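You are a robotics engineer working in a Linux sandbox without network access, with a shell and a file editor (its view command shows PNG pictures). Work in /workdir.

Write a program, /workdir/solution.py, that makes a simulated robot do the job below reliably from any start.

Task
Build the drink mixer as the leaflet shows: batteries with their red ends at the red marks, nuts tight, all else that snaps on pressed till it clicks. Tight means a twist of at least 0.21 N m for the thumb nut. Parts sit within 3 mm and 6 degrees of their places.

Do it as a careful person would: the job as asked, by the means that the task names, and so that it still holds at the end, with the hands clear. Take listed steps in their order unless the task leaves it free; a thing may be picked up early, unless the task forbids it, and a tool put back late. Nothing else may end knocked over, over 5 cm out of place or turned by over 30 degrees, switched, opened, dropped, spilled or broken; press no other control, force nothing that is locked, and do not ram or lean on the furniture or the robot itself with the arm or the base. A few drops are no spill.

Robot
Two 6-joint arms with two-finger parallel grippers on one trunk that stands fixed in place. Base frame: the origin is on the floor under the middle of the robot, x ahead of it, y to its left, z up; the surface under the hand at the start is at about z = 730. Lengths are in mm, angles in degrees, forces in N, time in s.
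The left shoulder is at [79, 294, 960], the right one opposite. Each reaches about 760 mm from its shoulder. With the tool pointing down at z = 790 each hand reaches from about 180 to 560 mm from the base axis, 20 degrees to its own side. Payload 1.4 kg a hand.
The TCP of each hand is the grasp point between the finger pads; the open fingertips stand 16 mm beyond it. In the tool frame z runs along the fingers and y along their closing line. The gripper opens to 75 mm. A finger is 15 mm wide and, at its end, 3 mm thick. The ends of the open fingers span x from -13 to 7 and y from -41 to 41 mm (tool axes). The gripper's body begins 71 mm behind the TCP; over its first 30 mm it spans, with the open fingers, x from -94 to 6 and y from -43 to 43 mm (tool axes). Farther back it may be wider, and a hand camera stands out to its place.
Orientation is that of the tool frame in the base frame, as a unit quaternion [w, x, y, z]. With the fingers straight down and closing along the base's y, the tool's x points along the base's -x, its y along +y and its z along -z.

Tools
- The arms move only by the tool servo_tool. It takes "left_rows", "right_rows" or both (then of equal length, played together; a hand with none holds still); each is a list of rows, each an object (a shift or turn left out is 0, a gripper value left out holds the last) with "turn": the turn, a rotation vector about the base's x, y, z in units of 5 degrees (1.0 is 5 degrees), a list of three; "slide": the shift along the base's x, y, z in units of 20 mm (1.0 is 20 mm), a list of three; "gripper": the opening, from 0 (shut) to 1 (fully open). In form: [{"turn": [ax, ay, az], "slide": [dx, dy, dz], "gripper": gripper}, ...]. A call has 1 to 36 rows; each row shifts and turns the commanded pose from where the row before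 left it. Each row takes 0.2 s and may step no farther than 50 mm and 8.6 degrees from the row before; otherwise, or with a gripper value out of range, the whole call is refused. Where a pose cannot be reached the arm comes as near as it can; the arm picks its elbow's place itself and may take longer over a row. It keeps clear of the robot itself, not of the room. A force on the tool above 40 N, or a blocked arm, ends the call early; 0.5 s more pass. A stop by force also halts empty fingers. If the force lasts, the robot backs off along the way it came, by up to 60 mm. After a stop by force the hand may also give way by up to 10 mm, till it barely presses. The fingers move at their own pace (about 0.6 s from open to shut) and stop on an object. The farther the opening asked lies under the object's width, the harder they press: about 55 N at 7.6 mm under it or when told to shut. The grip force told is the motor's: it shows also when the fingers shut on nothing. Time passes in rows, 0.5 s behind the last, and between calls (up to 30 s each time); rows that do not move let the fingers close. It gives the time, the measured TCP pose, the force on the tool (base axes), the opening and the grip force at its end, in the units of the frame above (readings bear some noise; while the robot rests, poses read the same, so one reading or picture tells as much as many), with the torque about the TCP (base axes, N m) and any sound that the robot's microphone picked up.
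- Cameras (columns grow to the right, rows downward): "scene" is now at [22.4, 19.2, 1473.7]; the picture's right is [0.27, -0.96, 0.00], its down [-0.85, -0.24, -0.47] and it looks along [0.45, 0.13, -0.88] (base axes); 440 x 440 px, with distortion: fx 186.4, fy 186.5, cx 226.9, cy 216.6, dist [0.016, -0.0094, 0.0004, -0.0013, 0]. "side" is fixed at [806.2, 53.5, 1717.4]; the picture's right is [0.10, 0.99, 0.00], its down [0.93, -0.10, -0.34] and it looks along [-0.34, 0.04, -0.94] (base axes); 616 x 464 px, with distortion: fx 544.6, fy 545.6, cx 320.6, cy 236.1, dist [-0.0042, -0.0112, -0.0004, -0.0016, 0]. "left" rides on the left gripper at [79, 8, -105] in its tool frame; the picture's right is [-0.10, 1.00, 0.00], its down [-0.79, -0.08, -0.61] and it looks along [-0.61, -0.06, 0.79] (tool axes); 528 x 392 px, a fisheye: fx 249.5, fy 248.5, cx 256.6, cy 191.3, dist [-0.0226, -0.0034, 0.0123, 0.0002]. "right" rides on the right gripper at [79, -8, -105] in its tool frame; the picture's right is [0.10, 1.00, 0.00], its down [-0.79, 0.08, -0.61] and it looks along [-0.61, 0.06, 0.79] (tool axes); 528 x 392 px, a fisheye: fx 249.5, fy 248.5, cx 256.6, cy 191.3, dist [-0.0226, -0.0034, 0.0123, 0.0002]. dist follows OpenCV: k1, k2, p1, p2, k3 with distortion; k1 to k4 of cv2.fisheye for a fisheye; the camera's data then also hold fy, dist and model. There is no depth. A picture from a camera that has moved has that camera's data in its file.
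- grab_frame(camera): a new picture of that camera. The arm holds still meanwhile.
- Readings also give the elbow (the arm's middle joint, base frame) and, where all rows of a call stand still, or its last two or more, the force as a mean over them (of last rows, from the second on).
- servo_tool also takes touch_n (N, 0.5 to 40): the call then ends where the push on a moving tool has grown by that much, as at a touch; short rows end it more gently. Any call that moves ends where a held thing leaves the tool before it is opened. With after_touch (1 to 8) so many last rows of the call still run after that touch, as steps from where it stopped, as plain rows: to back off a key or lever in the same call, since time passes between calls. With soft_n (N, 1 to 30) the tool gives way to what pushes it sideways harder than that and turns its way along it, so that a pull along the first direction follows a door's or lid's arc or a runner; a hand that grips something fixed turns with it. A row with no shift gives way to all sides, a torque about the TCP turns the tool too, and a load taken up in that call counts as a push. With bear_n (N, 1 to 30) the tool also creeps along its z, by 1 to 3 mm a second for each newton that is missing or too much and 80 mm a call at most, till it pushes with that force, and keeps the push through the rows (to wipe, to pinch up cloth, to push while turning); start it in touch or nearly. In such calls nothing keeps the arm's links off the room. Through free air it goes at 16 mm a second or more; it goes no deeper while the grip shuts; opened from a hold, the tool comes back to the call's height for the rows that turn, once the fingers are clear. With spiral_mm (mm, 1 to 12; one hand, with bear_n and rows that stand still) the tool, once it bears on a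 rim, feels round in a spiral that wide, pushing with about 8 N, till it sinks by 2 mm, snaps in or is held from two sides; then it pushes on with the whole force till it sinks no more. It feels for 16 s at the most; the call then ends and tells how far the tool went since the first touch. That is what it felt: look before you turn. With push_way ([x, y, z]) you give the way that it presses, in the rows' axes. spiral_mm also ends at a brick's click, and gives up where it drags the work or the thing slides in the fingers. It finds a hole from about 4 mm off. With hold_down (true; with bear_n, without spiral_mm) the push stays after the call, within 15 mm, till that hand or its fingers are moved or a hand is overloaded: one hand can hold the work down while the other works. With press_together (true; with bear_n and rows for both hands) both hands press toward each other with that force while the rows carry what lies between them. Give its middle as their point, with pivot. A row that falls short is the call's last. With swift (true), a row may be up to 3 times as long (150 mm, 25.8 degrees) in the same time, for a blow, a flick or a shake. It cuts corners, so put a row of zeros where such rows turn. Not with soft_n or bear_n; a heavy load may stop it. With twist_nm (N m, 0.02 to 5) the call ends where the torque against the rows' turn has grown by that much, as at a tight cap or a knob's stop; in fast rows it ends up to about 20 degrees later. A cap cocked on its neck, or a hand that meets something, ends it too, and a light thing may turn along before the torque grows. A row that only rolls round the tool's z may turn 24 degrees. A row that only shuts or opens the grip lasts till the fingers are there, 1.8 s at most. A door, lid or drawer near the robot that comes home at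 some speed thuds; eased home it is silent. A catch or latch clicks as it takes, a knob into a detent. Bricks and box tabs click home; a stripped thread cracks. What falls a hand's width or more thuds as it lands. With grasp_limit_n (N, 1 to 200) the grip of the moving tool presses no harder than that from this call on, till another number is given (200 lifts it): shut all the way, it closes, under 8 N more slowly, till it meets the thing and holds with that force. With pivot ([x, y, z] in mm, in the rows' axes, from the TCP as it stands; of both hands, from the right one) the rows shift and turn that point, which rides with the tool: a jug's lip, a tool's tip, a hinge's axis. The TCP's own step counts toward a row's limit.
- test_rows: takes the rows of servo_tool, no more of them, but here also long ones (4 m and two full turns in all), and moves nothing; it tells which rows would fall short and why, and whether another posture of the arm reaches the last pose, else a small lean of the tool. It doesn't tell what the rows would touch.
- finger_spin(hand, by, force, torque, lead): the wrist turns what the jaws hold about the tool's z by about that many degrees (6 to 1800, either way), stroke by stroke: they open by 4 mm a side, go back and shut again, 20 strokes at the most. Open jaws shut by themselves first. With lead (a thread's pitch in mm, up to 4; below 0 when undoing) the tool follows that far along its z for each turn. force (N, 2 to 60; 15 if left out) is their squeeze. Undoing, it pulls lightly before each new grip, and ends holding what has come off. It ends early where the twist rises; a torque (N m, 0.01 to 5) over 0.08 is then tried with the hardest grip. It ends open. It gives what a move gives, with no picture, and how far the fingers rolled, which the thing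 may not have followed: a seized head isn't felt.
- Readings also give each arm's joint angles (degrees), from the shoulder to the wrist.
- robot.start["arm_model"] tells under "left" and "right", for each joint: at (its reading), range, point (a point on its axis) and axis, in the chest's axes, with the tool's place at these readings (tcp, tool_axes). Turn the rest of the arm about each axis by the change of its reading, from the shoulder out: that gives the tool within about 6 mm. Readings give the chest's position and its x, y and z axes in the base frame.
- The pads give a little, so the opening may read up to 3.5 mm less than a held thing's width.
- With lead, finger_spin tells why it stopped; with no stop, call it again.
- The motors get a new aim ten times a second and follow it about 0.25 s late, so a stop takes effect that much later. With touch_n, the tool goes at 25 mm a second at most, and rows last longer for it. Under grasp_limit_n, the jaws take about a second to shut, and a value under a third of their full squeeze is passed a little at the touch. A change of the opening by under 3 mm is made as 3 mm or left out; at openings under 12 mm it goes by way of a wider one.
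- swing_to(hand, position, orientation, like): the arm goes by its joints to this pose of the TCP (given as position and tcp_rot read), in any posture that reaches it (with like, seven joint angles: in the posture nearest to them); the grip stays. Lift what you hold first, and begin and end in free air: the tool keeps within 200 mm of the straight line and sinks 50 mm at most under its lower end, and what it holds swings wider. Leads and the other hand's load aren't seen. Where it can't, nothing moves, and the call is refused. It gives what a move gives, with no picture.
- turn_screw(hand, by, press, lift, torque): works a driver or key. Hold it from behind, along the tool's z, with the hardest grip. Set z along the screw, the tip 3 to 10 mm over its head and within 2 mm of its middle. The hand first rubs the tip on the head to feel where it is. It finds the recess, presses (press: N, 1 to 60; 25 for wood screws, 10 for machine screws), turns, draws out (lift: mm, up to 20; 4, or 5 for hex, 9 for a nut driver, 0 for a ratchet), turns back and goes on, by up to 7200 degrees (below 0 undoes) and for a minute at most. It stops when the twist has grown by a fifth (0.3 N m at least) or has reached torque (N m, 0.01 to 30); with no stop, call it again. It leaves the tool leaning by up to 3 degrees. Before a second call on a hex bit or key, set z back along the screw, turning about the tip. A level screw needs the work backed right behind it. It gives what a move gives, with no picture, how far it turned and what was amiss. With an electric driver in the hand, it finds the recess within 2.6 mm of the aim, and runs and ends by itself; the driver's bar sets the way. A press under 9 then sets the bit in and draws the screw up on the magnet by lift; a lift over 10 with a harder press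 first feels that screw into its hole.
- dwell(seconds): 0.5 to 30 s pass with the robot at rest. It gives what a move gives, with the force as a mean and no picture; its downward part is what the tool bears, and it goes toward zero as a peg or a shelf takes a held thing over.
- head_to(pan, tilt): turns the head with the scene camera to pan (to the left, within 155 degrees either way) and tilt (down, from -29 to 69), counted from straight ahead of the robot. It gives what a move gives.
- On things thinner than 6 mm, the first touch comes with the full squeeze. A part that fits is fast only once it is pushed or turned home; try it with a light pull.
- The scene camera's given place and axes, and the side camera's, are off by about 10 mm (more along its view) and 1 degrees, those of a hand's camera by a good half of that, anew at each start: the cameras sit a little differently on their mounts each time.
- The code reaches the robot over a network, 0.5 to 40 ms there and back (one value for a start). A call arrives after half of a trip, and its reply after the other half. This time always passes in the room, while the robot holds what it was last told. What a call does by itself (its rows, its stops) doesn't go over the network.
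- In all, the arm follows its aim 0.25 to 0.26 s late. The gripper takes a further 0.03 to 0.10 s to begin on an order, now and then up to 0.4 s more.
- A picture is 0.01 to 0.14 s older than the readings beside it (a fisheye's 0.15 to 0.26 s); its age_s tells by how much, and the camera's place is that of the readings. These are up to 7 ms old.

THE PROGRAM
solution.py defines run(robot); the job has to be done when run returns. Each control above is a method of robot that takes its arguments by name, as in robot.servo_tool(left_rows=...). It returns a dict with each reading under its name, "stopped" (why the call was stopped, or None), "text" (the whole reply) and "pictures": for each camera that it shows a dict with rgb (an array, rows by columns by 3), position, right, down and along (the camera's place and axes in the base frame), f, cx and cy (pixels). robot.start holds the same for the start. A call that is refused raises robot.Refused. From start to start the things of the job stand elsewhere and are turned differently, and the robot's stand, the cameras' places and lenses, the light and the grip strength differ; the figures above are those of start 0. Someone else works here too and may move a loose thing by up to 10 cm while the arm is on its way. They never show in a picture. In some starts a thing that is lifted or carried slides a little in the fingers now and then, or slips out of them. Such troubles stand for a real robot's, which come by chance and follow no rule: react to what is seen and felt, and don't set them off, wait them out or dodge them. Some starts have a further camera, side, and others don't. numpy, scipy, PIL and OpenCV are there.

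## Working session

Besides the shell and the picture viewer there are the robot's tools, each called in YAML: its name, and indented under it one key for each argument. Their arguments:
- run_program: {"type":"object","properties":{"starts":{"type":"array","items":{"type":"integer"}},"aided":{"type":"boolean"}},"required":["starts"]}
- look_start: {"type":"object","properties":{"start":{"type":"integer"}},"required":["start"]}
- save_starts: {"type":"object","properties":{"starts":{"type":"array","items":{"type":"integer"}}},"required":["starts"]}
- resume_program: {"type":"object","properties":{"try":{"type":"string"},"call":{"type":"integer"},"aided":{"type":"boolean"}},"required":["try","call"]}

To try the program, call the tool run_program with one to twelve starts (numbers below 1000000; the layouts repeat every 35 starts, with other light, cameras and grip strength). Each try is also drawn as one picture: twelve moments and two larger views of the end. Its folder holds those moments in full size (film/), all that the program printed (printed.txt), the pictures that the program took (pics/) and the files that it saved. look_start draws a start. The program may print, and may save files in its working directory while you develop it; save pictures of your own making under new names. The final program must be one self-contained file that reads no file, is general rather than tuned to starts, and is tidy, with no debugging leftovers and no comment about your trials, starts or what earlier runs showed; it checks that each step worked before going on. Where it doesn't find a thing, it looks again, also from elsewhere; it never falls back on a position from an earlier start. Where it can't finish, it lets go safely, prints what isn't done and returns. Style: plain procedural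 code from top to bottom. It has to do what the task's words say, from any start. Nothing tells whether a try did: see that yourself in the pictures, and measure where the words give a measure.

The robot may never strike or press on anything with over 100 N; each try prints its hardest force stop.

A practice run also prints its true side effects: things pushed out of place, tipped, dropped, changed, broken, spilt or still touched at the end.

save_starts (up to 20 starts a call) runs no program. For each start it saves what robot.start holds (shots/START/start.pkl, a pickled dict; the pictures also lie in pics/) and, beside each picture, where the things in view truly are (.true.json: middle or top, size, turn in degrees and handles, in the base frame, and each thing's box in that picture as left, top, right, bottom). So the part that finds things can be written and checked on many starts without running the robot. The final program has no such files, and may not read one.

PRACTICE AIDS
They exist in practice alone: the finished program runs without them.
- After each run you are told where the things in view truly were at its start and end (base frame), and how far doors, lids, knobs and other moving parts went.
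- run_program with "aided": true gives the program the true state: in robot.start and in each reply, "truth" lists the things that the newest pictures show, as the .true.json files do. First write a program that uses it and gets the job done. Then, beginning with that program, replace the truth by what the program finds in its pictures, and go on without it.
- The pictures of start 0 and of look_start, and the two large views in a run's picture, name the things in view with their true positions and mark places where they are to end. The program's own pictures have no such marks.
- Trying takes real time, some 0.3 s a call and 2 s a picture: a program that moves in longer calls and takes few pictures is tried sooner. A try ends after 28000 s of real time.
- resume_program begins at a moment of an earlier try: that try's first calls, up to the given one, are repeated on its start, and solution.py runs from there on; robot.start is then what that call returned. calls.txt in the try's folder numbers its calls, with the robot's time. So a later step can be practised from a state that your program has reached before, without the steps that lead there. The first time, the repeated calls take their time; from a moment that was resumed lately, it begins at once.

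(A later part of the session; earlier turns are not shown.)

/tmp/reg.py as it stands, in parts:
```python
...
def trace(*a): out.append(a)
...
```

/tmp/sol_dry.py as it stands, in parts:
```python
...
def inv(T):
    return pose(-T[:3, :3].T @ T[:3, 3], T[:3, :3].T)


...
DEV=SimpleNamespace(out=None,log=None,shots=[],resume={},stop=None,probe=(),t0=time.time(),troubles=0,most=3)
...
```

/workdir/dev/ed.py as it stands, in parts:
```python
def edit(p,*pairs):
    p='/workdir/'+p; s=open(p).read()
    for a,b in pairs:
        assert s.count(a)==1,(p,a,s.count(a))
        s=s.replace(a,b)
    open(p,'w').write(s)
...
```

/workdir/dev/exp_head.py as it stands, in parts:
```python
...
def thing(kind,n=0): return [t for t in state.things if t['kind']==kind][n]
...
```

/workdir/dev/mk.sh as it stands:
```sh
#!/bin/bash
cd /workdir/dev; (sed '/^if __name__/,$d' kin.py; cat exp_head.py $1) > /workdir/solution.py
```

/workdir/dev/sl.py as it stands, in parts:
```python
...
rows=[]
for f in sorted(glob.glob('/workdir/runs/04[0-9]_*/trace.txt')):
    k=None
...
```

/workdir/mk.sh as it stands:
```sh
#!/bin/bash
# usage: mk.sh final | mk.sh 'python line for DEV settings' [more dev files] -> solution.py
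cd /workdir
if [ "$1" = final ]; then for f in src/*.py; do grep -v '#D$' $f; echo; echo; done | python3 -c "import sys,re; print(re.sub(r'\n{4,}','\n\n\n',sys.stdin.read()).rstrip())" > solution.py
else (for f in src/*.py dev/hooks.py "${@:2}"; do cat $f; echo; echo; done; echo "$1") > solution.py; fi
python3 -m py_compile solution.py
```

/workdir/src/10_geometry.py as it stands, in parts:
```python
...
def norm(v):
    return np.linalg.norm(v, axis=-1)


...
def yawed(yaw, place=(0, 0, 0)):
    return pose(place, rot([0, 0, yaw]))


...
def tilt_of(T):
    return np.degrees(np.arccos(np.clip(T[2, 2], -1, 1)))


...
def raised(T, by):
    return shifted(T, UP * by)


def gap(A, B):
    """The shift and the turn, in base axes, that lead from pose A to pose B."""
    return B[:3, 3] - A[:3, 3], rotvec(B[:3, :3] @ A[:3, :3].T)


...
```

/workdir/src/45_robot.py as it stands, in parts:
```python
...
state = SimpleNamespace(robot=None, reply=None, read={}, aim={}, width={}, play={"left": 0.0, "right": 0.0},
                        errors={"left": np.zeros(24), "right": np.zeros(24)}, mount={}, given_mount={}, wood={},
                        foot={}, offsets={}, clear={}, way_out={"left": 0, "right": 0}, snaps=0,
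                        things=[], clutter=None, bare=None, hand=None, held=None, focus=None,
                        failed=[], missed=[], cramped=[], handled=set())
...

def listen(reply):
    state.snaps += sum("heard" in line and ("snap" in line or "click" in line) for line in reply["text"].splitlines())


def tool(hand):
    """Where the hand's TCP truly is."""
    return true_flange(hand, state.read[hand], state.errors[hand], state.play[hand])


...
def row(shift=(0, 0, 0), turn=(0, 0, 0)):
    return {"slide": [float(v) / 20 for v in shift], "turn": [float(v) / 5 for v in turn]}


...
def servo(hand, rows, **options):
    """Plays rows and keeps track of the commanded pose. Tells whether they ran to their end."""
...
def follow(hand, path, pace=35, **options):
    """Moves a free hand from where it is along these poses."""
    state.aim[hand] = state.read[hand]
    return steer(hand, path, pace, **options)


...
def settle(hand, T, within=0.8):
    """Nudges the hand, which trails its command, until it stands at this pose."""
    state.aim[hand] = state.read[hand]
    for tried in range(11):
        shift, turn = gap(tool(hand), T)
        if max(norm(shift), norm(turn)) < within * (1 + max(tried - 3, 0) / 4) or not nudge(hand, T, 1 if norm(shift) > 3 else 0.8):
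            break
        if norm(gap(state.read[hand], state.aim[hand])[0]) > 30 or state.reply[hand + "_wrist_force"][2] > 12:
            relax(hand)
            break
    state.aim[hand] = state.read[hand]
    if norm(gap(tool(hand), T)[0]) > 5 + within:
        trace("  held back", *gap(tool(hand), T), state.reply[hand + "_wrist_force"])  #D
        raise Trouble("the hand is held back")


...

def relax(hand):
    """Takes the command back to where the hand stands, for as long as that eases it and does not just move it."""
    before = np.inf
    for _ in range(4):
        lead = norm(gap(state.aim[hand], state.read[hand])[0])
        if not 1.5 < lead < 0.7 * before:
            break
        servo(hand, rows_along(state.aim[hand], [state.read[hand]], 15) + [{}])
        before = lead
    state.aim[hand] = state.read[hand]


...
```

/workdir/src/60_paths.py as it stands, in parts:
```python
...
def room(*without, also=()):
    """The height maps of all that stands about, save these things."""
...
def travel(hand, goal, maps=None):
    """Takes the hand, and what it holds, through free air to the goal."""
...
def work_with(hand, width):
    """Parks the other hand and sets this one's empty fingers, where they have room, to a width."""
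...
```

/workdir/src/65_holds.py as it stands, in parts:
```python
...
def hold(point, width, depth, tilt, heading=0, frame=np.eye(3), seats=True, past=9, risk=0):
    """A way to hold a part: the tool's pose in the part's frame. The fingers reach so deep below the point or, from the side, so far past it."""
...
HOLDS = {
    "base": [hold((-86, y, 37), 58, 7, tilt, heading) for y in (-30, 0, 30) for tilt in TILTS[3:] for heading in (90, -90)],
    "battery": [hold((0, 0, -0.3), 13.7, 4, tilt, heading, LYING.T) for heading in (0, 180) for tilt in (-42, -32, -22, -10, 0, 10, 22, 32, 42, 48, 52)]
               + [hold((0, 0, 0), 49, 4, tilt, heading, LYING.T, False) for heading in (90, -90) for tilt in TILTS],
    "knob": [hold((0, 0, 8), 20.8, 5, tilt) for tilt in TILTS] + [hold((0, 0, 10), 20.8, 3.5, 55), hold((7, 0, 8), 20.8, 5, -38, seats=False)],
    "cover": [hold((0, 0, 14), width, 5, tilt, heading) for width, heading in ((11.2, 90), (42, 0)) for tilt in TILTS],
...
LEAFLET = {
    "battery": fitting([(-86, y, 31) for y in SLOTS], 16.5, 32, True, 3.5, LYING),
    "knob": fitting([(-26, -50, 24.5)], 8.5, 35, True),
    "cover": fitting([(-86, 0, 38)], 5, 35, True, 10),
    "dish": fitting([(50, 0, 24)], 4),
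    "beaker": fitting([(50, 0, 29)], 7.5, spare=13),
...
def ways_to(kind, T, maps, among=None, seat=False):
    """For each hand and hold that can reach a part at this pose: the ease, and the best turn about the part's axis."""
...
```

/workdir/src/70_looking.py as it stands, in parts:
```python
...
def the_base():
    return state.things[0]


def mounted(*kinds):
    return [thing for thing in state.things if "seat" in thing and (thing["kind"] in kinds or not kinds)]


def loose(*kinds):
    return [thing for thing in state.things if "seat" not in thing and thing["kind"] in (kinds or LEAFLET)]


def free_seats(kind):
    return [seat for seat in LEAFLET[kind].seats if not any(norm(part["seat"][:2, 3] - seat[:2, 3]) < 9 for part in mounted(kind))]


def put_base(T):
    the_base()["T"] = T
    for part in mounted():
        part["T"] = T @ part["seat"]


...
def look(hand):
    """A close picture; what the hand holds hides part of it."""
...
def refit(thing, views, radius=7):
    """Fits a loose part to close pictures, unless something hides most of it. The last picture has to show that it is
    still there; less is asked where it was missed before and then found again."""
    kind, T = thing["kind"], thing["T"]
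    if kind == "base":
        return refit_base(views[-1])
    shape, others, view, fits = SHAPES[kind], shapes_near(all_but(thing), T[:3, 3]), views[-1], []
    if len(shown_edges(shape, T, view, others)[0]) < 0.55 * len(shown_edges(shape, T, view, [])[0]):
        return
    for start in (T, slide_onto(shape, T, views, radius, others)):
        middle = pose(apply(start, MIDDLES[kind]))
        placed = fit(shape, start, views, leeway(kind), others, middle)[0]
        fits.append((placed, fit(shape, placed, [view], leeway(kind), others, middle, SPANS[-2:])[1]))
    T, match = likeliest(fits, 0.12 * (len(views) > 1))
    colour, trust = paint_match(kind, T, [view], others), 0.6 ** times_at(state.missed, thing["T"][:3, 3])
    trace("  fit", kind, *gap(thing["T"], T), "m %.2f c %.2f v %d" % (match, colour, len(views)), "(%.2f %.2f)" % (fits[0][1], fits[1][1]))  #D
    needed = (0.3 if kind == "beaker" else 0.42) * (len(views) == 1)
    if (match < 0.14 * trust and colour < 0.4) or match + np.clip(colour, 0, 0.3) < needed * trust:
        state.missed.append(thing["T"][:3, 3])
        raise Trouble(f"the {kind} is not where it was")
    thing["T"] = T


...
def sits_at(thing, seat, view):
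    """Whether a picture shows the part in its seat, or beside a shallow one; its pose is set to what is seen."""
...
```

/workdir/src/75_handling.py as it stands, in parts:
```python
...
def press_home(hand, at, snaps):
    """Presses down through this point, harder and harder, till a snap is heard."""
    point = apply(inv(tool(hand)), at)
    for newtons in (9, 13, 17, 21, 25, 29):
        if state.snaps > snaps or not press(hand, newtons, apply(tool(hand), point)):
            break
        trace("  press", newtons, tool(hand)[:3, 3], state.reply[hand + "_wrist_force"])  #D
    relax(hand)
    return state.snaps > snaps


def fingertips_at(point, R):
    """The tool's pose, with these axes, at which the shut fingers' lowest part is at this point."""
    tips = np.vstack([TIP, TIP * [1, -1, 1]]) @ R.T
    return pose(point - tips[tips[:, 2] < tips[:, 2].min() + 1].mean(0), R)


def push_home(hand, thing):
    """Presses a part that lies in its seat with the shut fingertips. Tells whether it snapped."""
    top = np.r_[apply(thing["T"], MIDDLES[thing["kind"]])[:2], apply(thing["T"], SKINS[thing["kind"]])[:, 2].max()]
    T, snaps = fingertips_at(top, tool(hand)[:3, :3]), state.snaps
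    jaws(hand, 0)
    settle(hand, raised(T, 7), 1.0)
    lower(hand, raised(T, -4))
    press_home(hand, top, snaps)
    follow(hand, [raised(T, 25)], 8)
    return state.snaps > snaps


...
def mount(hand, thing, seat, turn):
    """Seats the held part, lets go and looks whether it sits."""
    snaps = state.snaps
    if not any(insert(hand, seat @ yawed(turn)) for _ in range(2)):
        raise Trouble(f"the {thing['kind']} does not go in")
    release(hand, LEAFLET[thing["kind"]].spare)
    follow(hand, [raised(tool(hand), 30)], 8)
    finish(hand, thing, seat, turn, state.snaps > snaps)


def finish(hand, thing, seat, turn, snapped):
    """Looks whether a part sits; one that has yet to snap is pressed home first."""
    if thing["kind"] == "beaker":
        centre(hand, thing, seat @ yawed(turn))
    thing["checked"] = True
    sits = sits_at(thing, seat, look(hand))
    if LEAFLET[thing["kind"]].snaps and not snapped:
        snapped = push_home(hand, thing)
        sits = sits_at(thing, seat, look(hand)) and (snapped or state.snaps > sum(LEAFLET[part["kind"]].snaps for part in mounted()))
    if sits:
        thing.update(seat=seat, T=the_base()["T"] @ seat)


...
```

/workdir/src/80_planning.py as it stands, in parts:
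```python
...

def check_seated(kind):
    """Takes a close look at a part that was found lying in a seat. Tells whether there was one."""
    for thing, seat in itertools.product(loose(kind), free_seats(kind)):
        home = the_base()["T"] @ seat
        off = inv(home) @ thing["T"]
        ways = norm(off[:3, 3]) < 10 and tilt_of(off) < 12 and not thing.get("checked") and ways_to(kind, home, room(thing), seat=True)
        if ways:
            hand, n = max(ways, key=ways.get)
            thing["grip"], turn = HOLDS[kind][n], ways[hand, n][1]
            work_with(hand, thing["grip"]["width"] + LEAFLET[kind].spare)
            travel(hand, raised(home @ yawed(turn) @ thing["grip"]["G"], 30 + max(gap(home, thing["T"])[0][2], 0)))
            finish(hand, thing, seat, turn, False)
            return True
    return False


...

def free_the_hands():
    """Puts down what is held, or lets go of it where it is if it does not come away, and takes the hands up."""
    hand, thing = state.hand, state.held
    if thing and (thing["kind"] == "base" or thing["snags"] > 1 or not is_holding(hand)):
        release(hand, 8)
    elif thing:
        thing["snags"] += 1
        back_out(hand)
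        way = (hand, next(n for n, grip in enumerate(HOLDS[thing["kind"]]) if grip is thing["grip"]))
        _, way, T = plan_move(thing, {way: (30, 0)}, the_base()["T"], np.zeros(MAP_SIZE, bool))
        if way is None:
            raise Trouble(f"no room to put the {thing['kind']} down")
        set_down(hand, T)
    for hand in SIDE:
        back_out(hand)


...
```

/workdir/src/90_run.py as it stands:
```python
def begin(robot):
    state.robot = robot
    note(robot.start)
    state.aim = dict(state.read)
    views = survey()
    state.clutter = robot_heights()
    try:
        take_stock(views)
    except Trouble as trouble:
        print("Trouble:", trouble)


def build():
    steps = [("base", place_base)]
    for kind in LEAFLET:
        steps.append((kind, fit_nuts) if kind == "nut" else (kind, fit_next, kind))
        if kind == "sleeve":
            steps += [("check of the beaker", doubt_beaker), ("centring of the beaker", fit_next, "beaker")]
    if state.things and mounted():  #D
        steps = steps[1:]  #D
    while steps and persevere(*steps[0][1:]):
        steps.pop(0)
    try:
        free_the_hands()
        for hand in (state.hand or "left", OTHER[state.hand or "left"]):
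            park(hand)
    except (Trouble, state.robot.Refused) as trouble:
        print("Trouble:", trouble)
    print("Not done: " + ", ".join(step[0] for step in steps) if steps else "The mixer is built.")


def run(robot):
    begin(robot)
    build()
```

```bash
cd /workdir && grep -B6 -A5 "heard: pop" runs/04[5679]_start*/trace.txt | cut -c6-150 | sed 's/trace.txt//' | head -80
```

```text
045_start318/-1609   down 2.1 [ 0.3 -0.6  2.1] [-0.  -0.1 -0.3] F[1.1 0.4 3.8]
045_start318/-1610   press 9 [439.6 -22.7 918.4] [0.3, 0.4, 6.7]
045_start318/-1611   press 13 [439.  -22.9 917.4] [1.2, 1.3, 12.2]
045_start318/-1612   press 17 [437.5 -23.8 915.9] [-1.6, -0.2, 13.8]
045_start318/-1613    ! heard: snap
045_start318/-1613   press 21 [437.3 -23.3 914. ] [-0.5, -0.4, 18.2]
045_start318/:1614    ! heard: pop
045_start318/-1616    ! heard: snap
045_start318/-1618   base [-0.6  0.2  0.1] [ 0.1 -0.   0.2] m 0.45
045_start318/-1618   SITS cap [ 0.5 -0.3  0.7] [ 0.2  0.2 -0. ] m 0.50 c 0.81
045_start318/-1622 END 2137s cpu 264s

045_start320/-1911   down 0.5 [-0.4  0.5  0.6] [0.3 0.3 0. ] F[1.4 0.8 5.6]
045_start320/-1912   press 9 [405.6 -93.1 923. ] [0.8, 0.3, 7.6]
045_start320/-1913   press 13 [405.1 -92.9 922.3] [0.2, -0.4, 10.2]
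045_start320/-1914   press 17 [404.7 -92.9 921.3] [0.9, 1.1, 15.3]
045_start320/-1915    ! heard: snap
045_start320/-1915   press 21 [404.4 -92.7 920.1] [2.2, 1.1, 18.5]
045_start320/:1917    ! heard: pop
045_start320/-1920   base [-0.8  1.1 -0.4] [-0.2  0.1  0.1] m 0.57
045_start320/-1920   SITS cap [-0.   0.7  0.5] [-0.   0.1  0. ] m 0.48 c 0.80
045_start320/-1925 END 2322s cpu 279s

045_start343/-1697   down 1.6 [0.1 0.6 1.7] [ 0.4  0.1 -0. ] F[1.2 1.6 2.9]
045_start343/-1698   press 9 [418.4 -40.1 919.1] [0.7, 0.3, 6.9]
045_start343/-1699   press 13 [417.  -40.6 917.3] [-2.7, -4.0, 8.6]
045_start343/-1700   press 17 [417.  -40.7 916.5] [1.7, 0.6, 14.5]
045_start343/-1701    ! heard: snap
045_start343/-1701   press 21 [416.1 -41.4 915.1] [2.3, 0.9, 18.0]
045_start343/:1702    ! heard: pop
045_start343/-1704    ! heard: snap
045_start343/-1706   base [-0.4  0.2  0.1] [-0.1 -0.   0. ] m 0.47
045_start343/-1706   SITS cap [ 0.9 -0.3 -0. ] [ 0.  -0.4 -0. ] m 0.43 c 0.77
045_start343/-1709 END 2222s cpu 269s

046_start315/-2227   down 0.8 [-0.1  0.1  0.9] [-0.3  0.2  0. ] F[1.4 0.1 3.2]
046_start315/-2228   press 9 [454.   53.5 918.1] [0.9, -1.6, 8.7]
046_start315/-2229   press 13 [452.4  54.1 915.6] [1.9, -2.1, 11.8]
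046_start315/-2230   press 17 [451.6  53.5 914.3] [1.9, -1.9, 16.3]
046_start315/-2231    ! heard: snap
046_start315/-2231   press 21 [449.4  53.9 910.7] [2.6, -2.1, 19.4]
046_start315/:2233    ! heard: pop
046_start315/-2237   base [-0.8  0.1 -0. ] [-0.1 -0.1 -0.1] m 0.50
046_start315/-2237   SITS cap [-0.5 -1.2  0.9] [ 0.6 -0.4 -0. ] m 0.43 c 0.79
046_start315/-2240 END 2461s cpu 326s

046_start327/-1723   down 0.3 [2.6 0.6 0.3] [0.3 0.  0.2] F[-3.6 -1.7  2. ]
046_start327/-1724   press 9 [458.7 -79.1 921.4] [2.9, 1.4, 9.2]
046_start327/-1725   press 13 [457.7 -79.4 920.2] [3.4, 2.2, 12.9]
046_start327/-1726   press 17 [456.6 -80.2 919. ] [1.4, 1.1, 15.5]
046_start327/-1727    ! heard: snap
046_start327/-1727   press 21 [455.6 -80.6 916.8] [1.8, 1.9, 18.8]
046_start327/:1729    ! heard: pop
046_start327/-1730    ! heard: snap
046_start327/-1732   base [-0.6  1.  -0.4] [ 0.1 -0.1  0.2] m 0.64
046_start327/-1732   SITS cap [ 0.3 -0.1  0.6] [-0.1 -0.2 -0. ] m 0.49 c 0.81
046_start327/-1737 END 2030s cpu 239s

047_start333/-1547   touch (0, 0) -7.9 [-0.6 -0.1 20.1] [-0. -0. -0.] F[1.2 0.9 0.2]
047_start333/-1555   down 1.9 [-0.8  0.2  1.9] [ 0.2  0.2 -0. ] F[1.2 1.5 3.8]
047_start333/-1556   press 9 [447.2 -21.2 920.3] [-0.7, -1.0, 7.2]
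047_start333/-1557   press 13 [446.8 -21.5 919.7] [-0.5, 0.5, 12.3]
047_start333/-1558    ! heard: snap
047_start333/-1558   press 17 [446.5 -22.1 918.1] [1.8, 1.2, 16.4]
047_start333/:1559    ! heard: pop
047_start333/-1561    ! heard: snap
047_start333/-1563   base [-0.1  0.6  0.7] [0.1 0.1 0.1] m 0.53
047_start333/-1563   SITS cap [ 0.1 -0.1  0.7] [-0.2 -0.3  0. ] m 0.48 c 0.81
047_start333/-1567 END 1867s cpu 241s
```

```bash
cd /workdir && for f in $(grep -l "heard: pop" runs/0[34]*_start*[0-9]/trace.txt); do echo -n "$f: "; grep -A6 "heard: pop" $f | grep -o "heard: [a-z]*\|SITS [a-z]*" | tr '\n' ' '; echo; done; for x in "045_start320 1914 1919" "046_start315 2230 2235" "047_start333 1557 1562" "045_start318 1612 1617"; do set -- $x; echo $1; awk -v a=$2 -v b=$3 '$1>=a && $1<=b' runs/$1/servo.txt | cut -c1-190; grep "JOB cap" runs/$1/trace.txt; done; grep -h -o "heard: [a-z ,]*" runs/0[34]*_start*[0-9]/trace.txt | sort | uniq -c
```

```text
runs/035_start78/trace.txt: heard: pop heard: snap heard: pop heard: snap SITS cap 
runs/035_start80/trace.txt: heard: pop SITS cap 
runs/035_start81/trace.txt: heard: pop SITS cap 
runs/039_start222/trace.txt: heard: pop SITS cap 
runs/039_start237/trace.txt: heard: pop heard: snap SITS cap 
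runs/040_start250/trace.txt: heard: pop heard: snap SITS cap 
runs/040_start256/trace.txt: heard: pop heard: snap SITS cap 
runs/041_start268/trace.txt: heard: pop SITS knob 
runs/042_start288/trace.txt: heard: pop SITS cap 
runs/043_start290/trace.txt: heard: pop heard: snap SITS cap 
runs/045_start318/trace.txt: heard: pop heard: snap SITS cap 
runs/045_start320/trace.txt: heard: pop SITS cap 
runs/045_start343/trace.txt: heard: pop heard: snap SITS cap 
runs/046_start315/trace.txt: heard: pop SITS cap 
runs/046_start327/trace.txt: heard: pop heard: snap SITS cap 
runs/047_start333/trace.txt: heard: pop heard: snap SITS cap 
045_start320
1914 r 4 [ -5.7  -3.  -10.5] [-1.  2.  0.] -> [411.  -93.  920.7] [30.3 29.5  0.  80.  58.6 89.5  0.7] [ 0.9  1.1 15.3] 47.5 2564.8
1915 r 4 [ -6.4  -4.1 -10.5] [-1.   1.8  0. ] -> [410.8 -92.9 919.5] [30.3 29.6  0.  80.  58.5 89.5  0.7] [ 2.2  1.1 18.5] 47.5 2566.1
1916 r 6 [27.4 16.9 52.5] [ 5.9 -9.4 -0.1] -> [411.6 -91.8 922.5] [30.4 29.6  0.  79.4 59.  89.5  0.8] [ 4.1  2.4 -0.3] 47.5 2567.8
1917 r 2 [0.8 1.1 3. ] [ 0.1 -0.2 -0.1] -> [412.  -92.5 924.9] [30.2 29.7  0.  78.7 59.7 89.4  0.8] [-1.7 -1.5 -1.6] 47.5 2568.7
1918 r 2 [0 0 0] [0 0 0] -> [413.4 -91.1 925.1] [30.3 29.6  0.  78.8 59.3 89.5  0.8] [0.9 0.8 0.6] 55.4 2569.8
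1919 r 5 [ 0.5 -0.1 30. ] [-0. -0.  0.] -> [412.9 -91.6 953.2] [30.3 29.5  0.  72.6 65.7 89.5  0.7] [ 0.2 -0.1  0. ] 55.4 2571.3
1871 JOB cap [ 408.  -350.7] [50.  0.] ('right', 5) tilt 10 345 135 merit 51
046_start315
2230 l 5 [-13.5   9.4 -16.6] [ 2.5  3.4 -0.1] -> [460.   18.  929.2] [ 34.1  32.6   0.   75.9  43.6  82.  -18.9] [ 1.9 -1.9 16.3] 47.8 3240.7
2231 l 5 [-14.1   9.2 -14.7] [ 2.3  3.2 -0.1] -> [457.9  18.4 925.4] [ 34.2  32.6   0.   76.7  43.3  81.8 -18.9] [ 2.6 -2.1 19.4] 47.8 3242.3
2232 l 9 [ 58.2 -44.2  79.5] [-13.  -17.1  -0.6] -> [462.3  17.2 934.2] [ 34.1  31.7   0.   76.6  42.4  82.1 -19.1] [ 1.3 -0.3  1.3] 47.8 3244.6
2233 l 2 [ 4.4 -1.2  8.8] [-0.7 -1.6  0.1] -> [463.3  19.1 936.5] [ 33.9  31.3   0.   76.8  42.4  82.2 -19.3] [ 0.4 -0.4  0.6] 47.8 3245.6
2234 l 2 [1.  1.9 2.3] [ 0.  -0.4  0. ] -> [463.1  19.1 937. ] [ 33.9  31.1   0.   77.1  42.1  82.2 -19.4] [ 0.2 -1.5 -0.3] 47.8 3246.5
2235 l 2 [0 0 0] [0 0 0] -> [463.   19.  936.9] [ 33.9  31.1   0.   77.1  42.1  82.2 -19.4] [ 0.1 -0.4 -0.5] 55.9 3247.7
2188 JOB cap [360.1 151.1] [50.  0.] ('left', 6) tilt 20 300 240 merit 49
047_start333
1557 r 4 [ -8.5  -6.  -15.1] [-1.9  2.5  0.1] -> [445.  -27.9 920.5] [ 34.7  37.9   0.   67.2  56.8  82.  -25.3] [-0.5  0.5 12.3] 47.9 2295.2
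1558 r 4 [ -8.8  -6.3 -13.2] [-1.9  2.5  0.2] -> [444.6 -28.4 918.9] [ 34.7  37.7   0.   67.9  56.2  82.  -25.5] [ 1.8  1.2 16.4] 47.9 2296.6
1559 r 6 [32.2 24.3 57.1] [  7.9 -10.5   0.2] -> [445.5 -27.  921.5] [ 34.7  37.2   0.   68.3  55.6  81.9 -25.3] [-0.5  1.1  1.2] 47.9 2298.3
1560 r 2 [0.9 1.4 2.6] [ 0.6 -0.6 -0.1] -> [446.1 -28.1 922.1] [ 34.5  36.9   0.   68.6  55.3  81.8 -25.4] [6.3 4.3 1.6] 47.9 2299.5
1561 r 2 [0 0 0] [0 0 0] -> [445.4 -28.1 921.5] [ 34.6  37.    0.   68.6  55.5  81.9 -25.3] [-0.7  0.9  0.1] 55.8 2301.0
1562 r 5 [ 0.3 -0.4 30. ] [-0.  0.  0.] -> [446.2 -28.5 953.2] [ 34.5  36.8   0.   61.7  62.   81.9 -25.4] [-4.5 -2.6 -2.3] 55.8 2302.6
1515 JOB cap [ 584.5 -340.3] [50.  0.] ('right', 6) tilt 20 345 150 merit 49
045_start318
1612 r 4 [-10.7  -7.7 -14.3] [-2.2  2.8  0.2] -> [442.9 -14.  921.1] [35.9 36.   0.  70.9 50.7 88.8  4.8] [-1.6 -0.2 13.8] 47.9 2331.6
1613 r 4 [-11.   -8.1 -13.3] [-2.5  2.8  0.1] -> [442.6 -13.4 919.2] [36.  36.1  0.  71.1 50.4 88.9  4.7] [-0.5 -0.4 18.2] 47.9 2332.9
1614 r 8 [47.8 38.3 72.9] [ 11.3 -14.5   0. ] -> [444.5 -11.4 924.8] [36.1 35.5  0.  71.  50.1 89.1  4.9] [4.8 1.9 3.4] 47.9 2335.1
1615 r 2 [1.9 2.  5.6] [ 0.5 -0.9 -0.1] -> [444.4 -11.4 924.7] [36.1 35.5  0.  71.1 49.9 89.   4.9] [ 1.  -0.9 -0.1] 47.9 2336.0
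1616 r 2 [0 0 0] [0 0 0] -> [445.  -11.2 924.9] [36.1 35.4  0.  71.1 49.8 89.   4.9] [2.3 0.8 0.8] 55.9 2337.1
1617 r 5 [ 0.1 -0.5 30. ] [-0. -0. -0.] -> [445.1 -12.  955.7] [36.1 35.2  0.  64.6 56.3 89.2  4.8] [-0.8  0.   0.1] 55.9 2338.7
1573 JOB cap [ 566.4 -321.8] [50.  0.] ('right', 6) tilt 20 345 300 merit 50
     17 heard: pop
    760 heard: snap
      4 heard: thud 
      1 heard: thud, thud
```

```bash
cd /workdir && cat > /tmp/e2.py <<'E'
exec(open('dev/ed.py').read())
edit('src/45_robot.py',('''def listen(reply):
    state.snaps += sum("heard" in line and ("snap" in line or "click" in line) for line in reply["text"].splitlines())
''','''def listen(reply):
    """Counts the snap joints that hold: one that comes undone pops."""
    heard = " ".join(line for line in reply["text"].splitlines() if "heard" in line)
    state.snaps += heard.count("snap") + heard.count("click") - heard.count("pop")
'''))
edit('src/75_handling.py',
('''def push_home(hand, thing):
    """Presses a part that lies in its seat with the shut fingertips. Tells whether it snapped."""
''','''def push_home(hand, thing, snaps):
    """Presses a part that lies in its seat with the shut fingertips."""
'''),
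('''    T, snaps = fingertips_at(top, tool(hand)[:3, :3]), state.snaps
''','''    T = fingertips_at(top, tool(hand)[:3, :3])
'''),
('''    follow(hand, [raised(T, 25)], 8)
    return state.snaps > snaps
''','''    follow(hand, [raised(T, 25)], 8)
'''),
('''    """Presses down through this point, harder and harder, till a snap is heard."""''','''    """Presses down through this point, harder and harder, till more than so many snap joints hold."""'''),
('''    finish(hand, thing, seat, turn, state.snaps > snaps)''','''    finish(hand, thing, seat, turn, snaps)'''),
('''def finish(hand, thing, seat, turn, snapped):
    """Looks whether a part sits; one that has yet to snap is pressed home first."""''','''def finish(hand, thing, seat, turn, snaps):
    """Looks whether a part sits; one that should have added to so many snap joints, and has not, is pressed home first."""'''),
('''    if LEAFLET[thing["kind"]].snaps and not snapped:
        snapped = push_home(hand, thing)
        sits = sits_at(thing, seat, look(hand)) and (snapped or state.snaps > sum(LEAFLET[part["kind"]].snaps for part in mounted()))
''','''    if LEAFLET[thing["kind"]].snaps and state.snaps <= snaps:
        push_home(hand, thing, snaps)
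        sits = sits_at(thing, seat, look(hand)) and state.snaps > min(snaps, sum(LEAFLET[part["kind"]].snaps for part in mounted()))
'''))
edit('src/80_planning.py',('finish(hand, thing, seat, turn, False)','finish(hand, thing, seat, turn, state.snaps)'))
edit('src/70_looking.py',('(0.3 if kind == "beaker" else 0.42)','(0.3 if kind in ("beaker", "whisk") else 0.42)'))
E
python /tmp/e2.py; grep -n "JOB cap" runs/04[57]_start{320,333}/trace.txt 2>/dev/null; ls runs/045_start320/ck | tail -8 | tr '\n' ' '; grep -h -c "push_home\|pushed" runs/049*/trace.txt | tr '\n' ' '; grep -B12 -A6 "heard: pop" runs/041_start268/trace.txt | cut -c1-130; ./mk.sh "DEV.most=4; DEV.resume='/workdir/runs/045_start320/ck/1871.pkl'"
```

```text
runs/045_start320/trace.txt:490:1871 JOB cap [ 408.  -350.7] [50.  0.] ('right', 5) tilt 10 345 135 merit 51
runs/047_start333/trace.txt:438:1515 JOB cap [ 584.5 -340.3] [50.  0.] ('right', 6) tilt 20 345 150 merit 49
1457.pkl 1541.pkl 1661.pkl 1735.pkl 1786.pkl 1836.pkl 1871.pkl views0054.pkl 0 0 0 1 1 1 0 0 0 476   in hand [0.1 0.  1.3] [-0.1 -0.4 -0. ] m 0.53 0.40 0.45 0.38
480   in hand [-0.2  0.   0.8] [-0.1  0.2 -0. ] m 0.60 0.47 0.48 0.41
480   base [ 1.3 -1.  -1.5] [-0.2  0.1  0.2] m 0.53
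487   in hand [-0.1  0.   0.9] [-0.1 -0.1 -0. ] m 0.58 0.47 0.48 0.39
487   base [-0.  -1.1 -0. ] [-0.  -0.  -0.1] m 0.50
495   touch (0, 0) -8.2 [ 0.4 -0.5  0.2] [-0.2  0.2 -0.1] F[1.  0.3 0.5]
500   down -1.1 [-1.6 -0.3 -1. ] [0.2 1.  0.4] F[-3.9  1.2  7.3]
501   press 9 [443.7 190.6 769.6] [0.7, -0.3, 10.5]
502   press 13 [442.7 190.2 769.4] [-0.8, 0.9, 14.3]
503   press 17 [442.2 190.5 768.5] [-0.9, 1.5, 18.9]
504    ! heard: snap
504   press 21 [441.7 191.  768.5] [-2.0, 0.6, 21.5]
505    ! heard: pop
509   base [ 0.3 -0.   0.4] [-0.  -0.1  0.1] m 0.50
509   SITS knob [-0.3 -0.  -0.1] [ 0.   0.1 -0. ] m 0.49 0.49 c 0.96
509 CK 843s cpu 128s
509 JOB cover [506.4 453.4] [-86.   0.] ('left', 4) tilt 0 0 0 merit 55
516   fit cover [ 3.6 -1.  -0.4] [-0.   0.1 -0.4] m 0.54 c 0.98 v 1
523   fit cover [-0.2  0.  -0.3] [-0.   0.1  0.2] m 0.49 c 0.97 v 2
```

resume_program:
  try: "045_start320"
  call: 1871

```text
start 320: the program ran to its end; ended at 2579 s after 50 calls; force stops 0; side effects: none; picture: runs/050_start320/film.png
truly, at the start (base frame, mm): mixer base middle [595.0, 35.0, 815.0], turned -96.0 degrees; drip dish middle [760.0, 266.0, 736.0], turned -73.0 degrees; steel beaker middle [657.0, 223.0, 775.0], turned -90.0 degrees; motor bridge middle [488.0, -157.0, 736.0], turned -11.0 degrees; post sleeve middle [525.0, -297.0, 795.0], turned -90.0 degrees; buffer ring middle [695.0, -226.0, 734.0], turned 27.0 degrees; post sleeve middle [575.0, -297.0, 795.0], turned -90.0 degrees; buffer ring middle [429.0, -10.0, 734.0], turned -103.0 degrees; whisk middle [519.0, -230.0, 786.0], turned -65.0 degrees; mixer battery middle [386.0, -23.0, 737.0], turned -93.0 degrees; mixer battery middle [391.0, 189.0, 737.0], turned 100.0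 degrees; mixer battery middle [462.0, 55.0, 737.0], turned 57.0 degrees; mixer battery middle [449.0, 148.0, 737.0], turned 30.0 degrees; thumb nut middle [347.0, -191.0, 737.0], turned -168.0 degrees; thumb nut middle [580.0, -238.0, 737.0], turned 87.0 degrees; battery cover middle [545.0, 301.0, 740.0], turned -98.0 degrees
truly, at the end (base frame, mm): mixer base middle [429.0, -45.0, 815.0], turned -107.0 degrees; drip dish middle [414.0, -94.0, 760.0], turned -115.0 degrees; steel beaker middle [415.0, -94.0, 804.0], turned 74.0 degrees; motor bridge middle [415.0, -93.0, 874.0], turned 73.0 degrees; post sleeve middle [430.0, -41.0, 811.0], turned 27.0 degrees; buffer ring middle [431.0, -41.0, 884.0], turned 113.0 degrees; post sleeve middle [399.0, -144.0, 811.0], turned -17.0 degrees; buffer ring middle [400.0, -145.0, 884.0], turned -18.0 degrees; whisk middle [415.0, -93.0, 836.0], turned 8.0 degrees; mixer battery middle [467.0, 33.0, 761.0], turned -107.0 degrees; mixer battery middle [414.0, 50.0, 761.0], turned -107.0 degrees; mixer battery middle [494.0, 25.0, 761.0], turned -106.0 degrees; mixer battery middle [440.0, 42.0, 761.0], turned -107.0 degrees; thumb nut middle [430.0, -41.0, 896.0], turned 169.0 degrees; thumb nut middle [399.0, -144.0, 896.0], turned 17.0 degrees; battery cover middle [454.0, 38.0, 778.0], turned -107.0 degrees
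The mixer is built.
```

```bash
cd /workdir && grep -v found runs/050_start320/trace.txt | cut -c1-140 | tail -22; tail -8 runs/050_start320/servo.txt | cut -c1-180; head -30 runs/050_start320/calls.txt | tail -3; tail -30 runs/045_start320/calls.txt | cut -c1-150 | head -20
```

```text
1871 CK 1213s cpu 2s
1871 JOB cap [ 408.  -350.7] [50.  0.] ('right', 5) tilt 10 345 135 merit 51
1874   fit cap [-0.8  0.5  0.3] [-0.  -0.1  0. ] m 0.51 c 0.81 v 1 (0.51 0.51)
1877   fit cap [ 0.1 -0.  -0.1] [-0.1 -0.1  0. ] m 0.47 c 0.80 v 2 (0.47 0.47)
1881   fit cap [ 0.1  0.  -0.1] [-0.1 -0.1 -0. ] m 0.36 c 0.58 v 3 (0.36 0.36)
1882   shut cap [ 0.1  0.6 -0.1] [-0.2 -0.2 -0. ] w 47.5
1883   in hand [-0.6 -0.  -0.1] [ 0.  -0.2  0. ] m 0.37
1885   in hand [ 0.1 -0.  -0.1] [ 0.1 -0.2  0. ] m 0.39 0.38 0.15 0.15
1889   in hand [-0.4  0.1 -0.1] [ 0.1  1.2 -0. ] m 0.38 0.36 0.16 0.15
1889   base [-0.2  0.3 -0.3] [0.1 0.1 0. ] m 0.57
1892   in hand [ 0.1 -0.   0. ] [ 0.  -0.2  0. ] m 0.38 0.36 0.12 0.11
1892   base [0.5 0.2 0. ] [ 0. -0. -0.] m 0.56
1900   touch (0, 0) -7.0 [-0.2 -0.5 21. ] [-0.   0.1  0.3] F[0.7 0.7 0.5]
1908   down 0.8 [-0.6 -0.3  0.8] [0.2 0.2 0. ] F[1.4 0.6 4.4]
1909   press 9 [406.  -92.4 922.6] [-1.3, -0.4, 6.9]
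1910   press 13 [405.7 -92.2 921.9] [-0.1, 0.3, 12.3]
1911   press 17 [405.1 -91.9 921.1] [1.1, -1.1, 14.4]
1912    ! heard: snap
1912   press 21 [405.4 -91.4 919.6] [1.1, 0.1, 19.8]
1917   base [ 0.2 -0.8  0. ] [-0.2 -0.  -0.1] m 0.56
1917   SITS cap [ 0.3  0.3 -0.1] [-0.  -0.1 -0. ] m 0.48 c 0.79
1921 END 1258s cpu 7s
1913 r 6 [27.2 16.3 52.3] [ 5.5 -9.4  0.1] -> [412.3 -90.4 922.1] [30.8 29.8  0.  79.1 59.  90.2  0. ] [2.  0.6 1.6] 47.5 2564.9
1914 r 2 [1.1 0.3 3. ] [ 0.2 -0.3  0. ] -> [412.3 -90.5 922. ] [30.8 29.9  0.  79.  59.1 90.2  0. ] [-0.5 -1.7 -1.1] 47.5 2565.8
1915 r 2 [0 0 0] [0 0 0] -> [412.  -89.9 922.2] [31.  29.9  0.  79.  59.1 90.4  0. ] [ 0.8 -0.2  0. ] 55.4 2566.9
1916 r 5 [ 0.5 -0.1 30. ] [-0. -0.  0.] -> [412.4 -89.1 950.9] [31.  29.7  0.  72.7 65.4 90.2 -0.3] [-1.3 -0.5 -0.5] 55.4 2568.4
1918 r 2 [-0.1  0.9 -1.3] [ 0.2 -0.1  0.3] -> [412.4 -88.8 951. ] [31.  29.7  0.  72.7 65.3 90.2 -0.3] [1.  0.8 0.2] 55.4 2570.0
1919 r 4 [ 0.3 -0.1 21.4] [-0. -0.  0.] -> [412.1 -89.  970.9] [31.  29.7  0.  68.2 69.7 90.  -0.6] [-1.  -0.9 -1.1] 55.4 2571.3
1920 r 2 [-0.6 -0.1 -1.5] [ 0.1 -0.1  0.3] -> [412.  -88.9 970.9] [31.  29.7  0.  68.2 69.7 90.  -0.6] [ 0.1 -0.7  0.7] 55.4 2572.2
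1921 r 29 [-180.4 -344.2    7.5] [ -1.2  11.1 -60.8] -> [ 234.1 -433.1  979.4] [-35.4  -2.7   0.  107.3  74.7  90.8  -6.9] [-0.9 -0.2 -1. ] 55.4 2578.7
28 36.8 s grab_frame
29 39.0 s servo_tool
30 40.9 s servo_tool
1896 2547.0 s servo_tool
1897 2547.9 s servo_tool
1898 2548.8 s servo_tool
1899 2549.8 s servo_tool
1900 2550.7 s servo_tool
1901 2551.6 s servo_tool
1902 2552.5 s servo_tool
1903 2553.4 s servo_tool
1904 2554.3 s servo_tool
1905 2555.4 s servo_tool
1906 2556.3 s servo_tool
1907 2557.2 s servo_tool
1908 2558.1 s servo_tool
1909 2559.0 s servo_tool
1910 2559.9 s servo_tool
1911 2560.9 s servo_tool
1912 2562.2 s servo_tool
1913 2563.5 s servo_tool
1914 2564.8 s servo_tool
1915 2566.1 s servo_tool
```

```bash
cd /workdir && cat > dev/x_pop.py <<'E'
_release=release
def release(hand,spare):
    if state.held['kind']=='cap' and not getattr(DEV,'done',0):
        DEV.done=1; n=state.snaps
        for k in range(15):
            if state.snaps<n: break
            servo(hand,[row([0,0,1.5]),{},{}]); trace('  pull',k,tool(hand)[:3,3],state.reply[hand+'_wrist_force'])
        servo(hand,[row([0,0,2]),{},{}])
    _release(hand,spare)
E
./mk.sh "DEV.most=4; DEV.resume='/workdir/runs/045_start320/ck/1871.pkl'" dev/x_pop.py
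```

```text
(no output)
```

resume_program:
  try: "045_start320"
  call: 1871

```text
start 320: the program ran to its end; ended at 2596 s after 67 calls; force stops 0; side effects: none; picture: runs/051_start320/film.png
truly, at the start (base frame, mm): mixer base middle [595.0, 35.0, 815.0], turned -96.0 degrees; drip dish middle [760.0, 266.0, 736.0], turned -73.0 degrees; steel beaker middle [657.0, 223.0, 775.0], turned -90.0 degrees; motor bridge middle [488.0, -157.0, 736.0], turned -11.0 degrees; post sleeve middle [525.0, -297.0, 795.0], turned -90.0 degrees; buffer ring middle [695.0, -226.0, 734.0], turned 27.0 degrees; post sleeve middle [575.0, -297.0, 795.0], turned -90.0 degrees; buffer ring middle [429.0, -10.0, 734.0], turned -103.0 degrees; whisk middle [519.0, -230.0, 786.0], turned -65.0 degrees; mixer battery middle [386.0, -23.0, 737.0], turned -93.0 degrees; mixer battery middle [391.0, 189.0, 737.0], turned 100.0 degrees; mixer battery middle [462.0, 55.0, 737.0], turned 57.0 degrees; mixer battery middle [449.0, 148.0, 737.0], turned 30.0 degrees; thumb nut middle [347.0, -191.0, 737.0], turned -168.0 degrees; thumb nut middle [580.0, -238.0, 737.0], turned 87.0 degrees; battery cover middle [545.0, 301.0, 740.0], turned -98.0 degrees
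truly, at the end (base frame, mm): mixer base middle [429.0, -45.0, 815.0], turned -107.0 degrees; drip dish middle [414.0, -94.0, 760.0], turned -115.0 degrees; steel beaker middle [415.0, -94.0, 804.0], turned 74.0 degrees; motor bridge middle [415.0, -93.0, 874.0], turned 73.0 degrees; post sleeve middle [430.0, -41.0, 811.0], turned 27.0 degrees; buffer ring middle [431.0, -41.0, 884.0], turned 113.0 degrees; post sleeve middle [399.0, -144.0, 811.0], turned -17.0 degrees; buffer ring middle [400.0, -145.0, 884.0], turned -18.0 degrees; thumb nut middle [430.0, -41.0, 896.0], turned 169.0 degrees; thumb nut middle [399.0, -144.0, 896.0], turned 17.0 degrees; battery cover middle [454.0, 38.0, 778.0], turned -107.0 degrees; speed knob middle [389.0, -5.0, 763.0], turned 170.0 degrees; motor middle [415.0, -93.0, 901.0], turned -106.0 degrees; motor hood middle [415.0, -93.0, 912.0], turned 50.0 degrees; stone pod middle [280.0, 420.0, 738.0], turned -90.0 degrees; carbon pod middle [280.0, 510.0, 738.0], turned -90.0 degrees
The mixer is built.
```

```bash
cd /workdir && grep -v found runs/051_start320/trace.txt | cut -c1-140 | tail -n +15
```

```text
1871 JOB cap [ 408.  -350.7] [50.  0.] ('right', 5) tilt 10 345 135 merit 51
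1874   fit cap [-0.8  0.4  0.3] [-0.  -0.1  0. ] m 0.52 c 0.81 v 1 (0.52 0.52)
1878   fit cap [0.1 0.1 0.2] [-0.  -0.1  0. ] m 0.48 c 0.81 v 2 (0.48 0.48)
1883   fit cap [ 0.1 -0.1 -0. ] [-0.1 -0.1 -0. ] m 0.38 c 0.58 v 3 (0.38 0.38)
1884   shut cap [-0.5  0.4  0.3] [-0.1 -0.4 -0.2] w 47.5
1885   in hand [-0.1 -0.  -0.1] [-0.  -0.2 -0. ] m 0.35
1887   in hand [ 0.2  0.  -0.3] [ 0.1 -0.4  0. ] m 0.39 0.37 0.15 0.14
1891   in hand [-0.4  0.1 -0.1] [0.1 1.  0. ] m 0.38 0.36 0.18 0.16
1891   base [-0.6  0.5 -0.5] [0.1 0.2 0.1] m 0.56
1893   in hand [ 0.1 -0.1  0. ] [-0.  0. -0.] m 0.36 0.32 0.12 0.13
1893   base [0.7 0.2 0.3] [ 0.  -0.  -0.1] m 0.58
1901   touch (0, 0) -7.4 [-1.1 -0.1 20.6] [0.1 0.3 0.1] F[-0.7  0.1 -0.3]
1908   down 1.2 [-0.8  0.   1.2] [ 0.   0.1 -0.1] F[2.4 0.5 5. ]
1909   press 9 [404.8 -91.9 923.2] [-0.9, -0.6, 6.6]
1910   press 13 [404.5 -91.9 922.7] [0.9, -0.6, 11.1]
1911   press 17 [404.  -91.8 921.5] [-0.6, -0.4, 15.0]
1912    ! heard: snap
1912   press 21 [403.7 -91.6 920.4] [0.7, -1.0, 18.7]
1915   pull 0 [404.8 -91.2 923.5] [1.0, -1.9, -2.2]
1916    ! heard: pop
1916   pull 1 [404.9 -91.1 925.3] [0.7, -0.9, -2.3]
1921   base [ 0.1  0.  -0. ] [-0.1 -0.1  0. ] m 0.57
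1921   SITS cap [-0.5  0.4  0.6] [-0.1  0.1  0. ] m 0.47 c 0.73
1930   press 9 [413.1 -88.9 950.2] [0.6, 0.3, 9.6]
1931   press 13 [413.1 -88.9 949.3] [-0.3, 1.0, 13.6]
1932    ! heard: snap
1932   press 17 [412.9 -88.8 948. ] [0.0, -0.2, 17.3]
1936   base [-0.4 -0.5 -0.4] [-0.1  0.  -0. ] m 0.55
1936   SITS cap [ 0.3  0.3 -0. ] [-0.  -0.1 -0. ] m 0.49 c 0.80
1938 END 63s cpu 7s
```

```bash
cd /workdir && cat > /tmp/e3.py <<'E'
exec(open('dev/ed.py').read())
edit('src/45_robot.py',('''def relax(hand):
''','''def relax(hand, steps=4):
'''),('''    before = np.inf
    for _ in range(4):''','''    before = np.inf
    for _ in range(steps):'''))
edit('src/75_handling.py',
('''    """Presses down through this point, harder and harder, till more than so many snap joints hold."""''','''    """Presses down through this point, harder and harder, till more than so many snap joints hold.
    A little of the push is kept, as the least pull undoes them."""'''),
('''    relax(hand)
    return state.snaps > snaps''','''    relax(hand, 1)
    return state.snaps > snaps'''),
('''state.snaps > min(snaps, sum(LEAFLET[part["kind"]].snaps for part in mounted()))''','''state.snaps > min(snaps, snaps_due())'''))
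edit('src/70_looking.py',('''def put_base(T):''','''def snaps_due():
    return sum(LEAFLET[part["kind"]].snaps for part in mounted())


def put_base(T):'''))
edit('src/80_planning.py',
('''def check_seated(kind):
    """Takes a close look at a part that was found lying in a seat. Tells whether there was one."""
    for thing, seat in itertools.product(loose(kind), free_seats(kind)):
        home = the_base()["T"] @ seat
        off = inv(home) @ thing["T"]
        ways = norm(off[:3, 3]) < 10 and tilt_of(off) < 12 and not thing.get("checked") and ways_to(kind, home, room(thing), seat=True)
        if ways:
            hand, n = max(ways, key=ways.get)
            thing["grip"], turn = HOLDS[kind][n], ways[hand, n][1]
            work_with(hand, thing["grip"]["width"] + LEAFLET[kind].spare)
            travel(hand, raised(home @ yawed(turn) @ thing["grip"]["G"], 30 + max(gap(home, thing["T"])[0][2], 0)))
            finish(hand, thing, seat, turn, state.snaps)
            return True
    return False
''','''def revisit(thing, seat):
    """Goes back to a part that lies in a seat, to look at it and press it home. Tells whether a hand could get there."""
    kind, home = thing["kind"], the_base()["T"] @ seat
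    ways = ways_to(kind, home, room(thing), seat=True)
    if ways:
        hand, n = max(ways, key=ways.get)
        thing["grip"], turn = HOLDS[kind][n], ways[hand, n][1]
        work_with(hand, thing["grip"]["width"] + LEAFLET[kind].spare)
        travel(hand, raised(home @ yawed(turn) @ thing["grip"]["G"], 30 + max(gap(home, thing["T"])[0][2], 0)))
        finish(hand, thing, seat, turn, state.snaps)
    return bool(ways)


def check_seated(kind):
    """Takes a close look at a part that was found lying in a seat. Tells whether there was one."""
    for thing, seat in itertools.product(loose(kind), free_seats(kind)):
        off = inv(the_base()["T"] @ seat) @ thing["T"]
        if norm(off[:3, 3]) < 10 and tilt_of(off) < 12 and not thing.get("checked") and revisit(thing, seat):
            return True
    return False
'''),
('''def free_the_hands():''','''def mend_snaps():
    """Presses the outer parts again for as long as a snap joint is known to have come undone."""
    for thing in mounted("cap") + mounted("cover", "knob"):
        if state.snaps < snaps_due():
            revisit(thing, thing["seat"])
    return True


def free_the_hands():'''))
edit('src/90_run.py',('''    if state.things and mounted():  #D''','''    steps.append(("check of the snap joints", mend_snaps))
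    if state.things and mounted():  #D'''),
('''    print("Not done: " + ", ".join(step[0] for step in steps) if steps else "The mixer is built.")''','''    undone = [step[0] for step in steps] + ["a part has come unsnapped"] * (state.snaps < snaps_due())
    print("Not done: " + ", ".join(undone) if undone else "The mixer is built.")'''))
E
python /tmp/e3.py; cat > dev/x_pop.py <<'E'
_mend=mend_snaps
def mend_snaps():
    state.snaps-=1
    return _mend()
E
./mk.sh "DEV.most=4; DEV.resume='/workdir/runs/045_start320/ck/1871.pkl'" dev/x_pop.py
```

```text
(no output)
```

resume_program:
  try: "045_start320"
  call: 1871

```text
start 320: the program ran to its end; ended at 2701 s after 137 calls; force stops 0; side effects: none; picture: runs/052_start320/film.png
truly, at the start (base frame, mm): mixer base middle [595.0, 35.0, 815.0], turned -96.0 degrees; drip dish middle [760.0, 266.0, 736.0], turned -73.0 degrees; steel beaker middle [657.0, 223.0, 775.0], turned -90.0 degrees; motor bridge middle [488.0, -157.0, 736.0], turned -11.0 degrees; post sleeve middle [525.0, -297.0, 795.0], turned -90.0 degrees; buffer ring middle [695.0, -226.0, 734.0], turned 27.0 degrees; post sleeve middle [575.0, -297.0, 795.0], turned -90.0 degrees; buffer ring middle [429.0, -10.0, 734.0], turned -103.0 degrees; whisk middle [519.0, -230.0, 786.0], turned -65.0 degrees; mixer battery middle [386.0, -23.0, 737.0], turned -93.0 degrees; mixer battery middle [391.0, 189.0, 737.0], turned 100.0 degrees; mixer battery middle [462.0, 55.0, 737.0], turned 57.0 degrees; mixer battery middle [449.0, 148.0, 737.0], turned 30.0 degrees; thumb nut middle [347.0, -191.0, 737.0], turned -168.0 degrees; thumb nut middle [580.0, -238.0, 737.0], turned 87.0 degrees; battery cover middle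 [545.0, 301.0, 740.0], turned -98.0 degrees
truly, at the end (base frame, mm): mixer base middle [429.0, -45.0, 815.0], turned -107.0 degrees; drip dish middle [414.0, -94.0, 760.0], turned -115.0 degrees; steel beaker middle [415.0, -94.0, 804.0], turned 74.0 degrees; motor bridge middle [415.0, -93.0, 874.0], turned 73.0 degrees; post sleeve middle [430.0, -41.0, 811.0], turned 27.0 degrees; buffer ring middle [431.0, -41.0, 884.0], turned 113.0 degrees; post sleeve middle [399.0, -144.0, 811.0], turned -17.0 degrees; buffer ring middle [400.0, -145.0, 884.0], turned -18.0 degrees; thumb nut middle [430.0, -41.0, 896.0], turned 169.0 degrees; thumb nut middle [399.0, -144.0, 896.0], turned 17.0 degrees; battery cover middle [454.0, 38.0, 778.0], turned -107.0 degrees; speed knob middle [389.0, -5.0, 763.0], turned 170.0 degrees; motor middle [415.0, -93.0, 901.0], turned -106.0 degrees; motor hood middle [415.0, -93.0, 912.0], turned 50.0 degrees; stone pod middle [280.0, 420.0, 738.0], turned -90.0 degrees; carbon pod middle [280.0, 510.0, 738.0], turned -90.0 degrees
Not done: a part has come unsnapped
```

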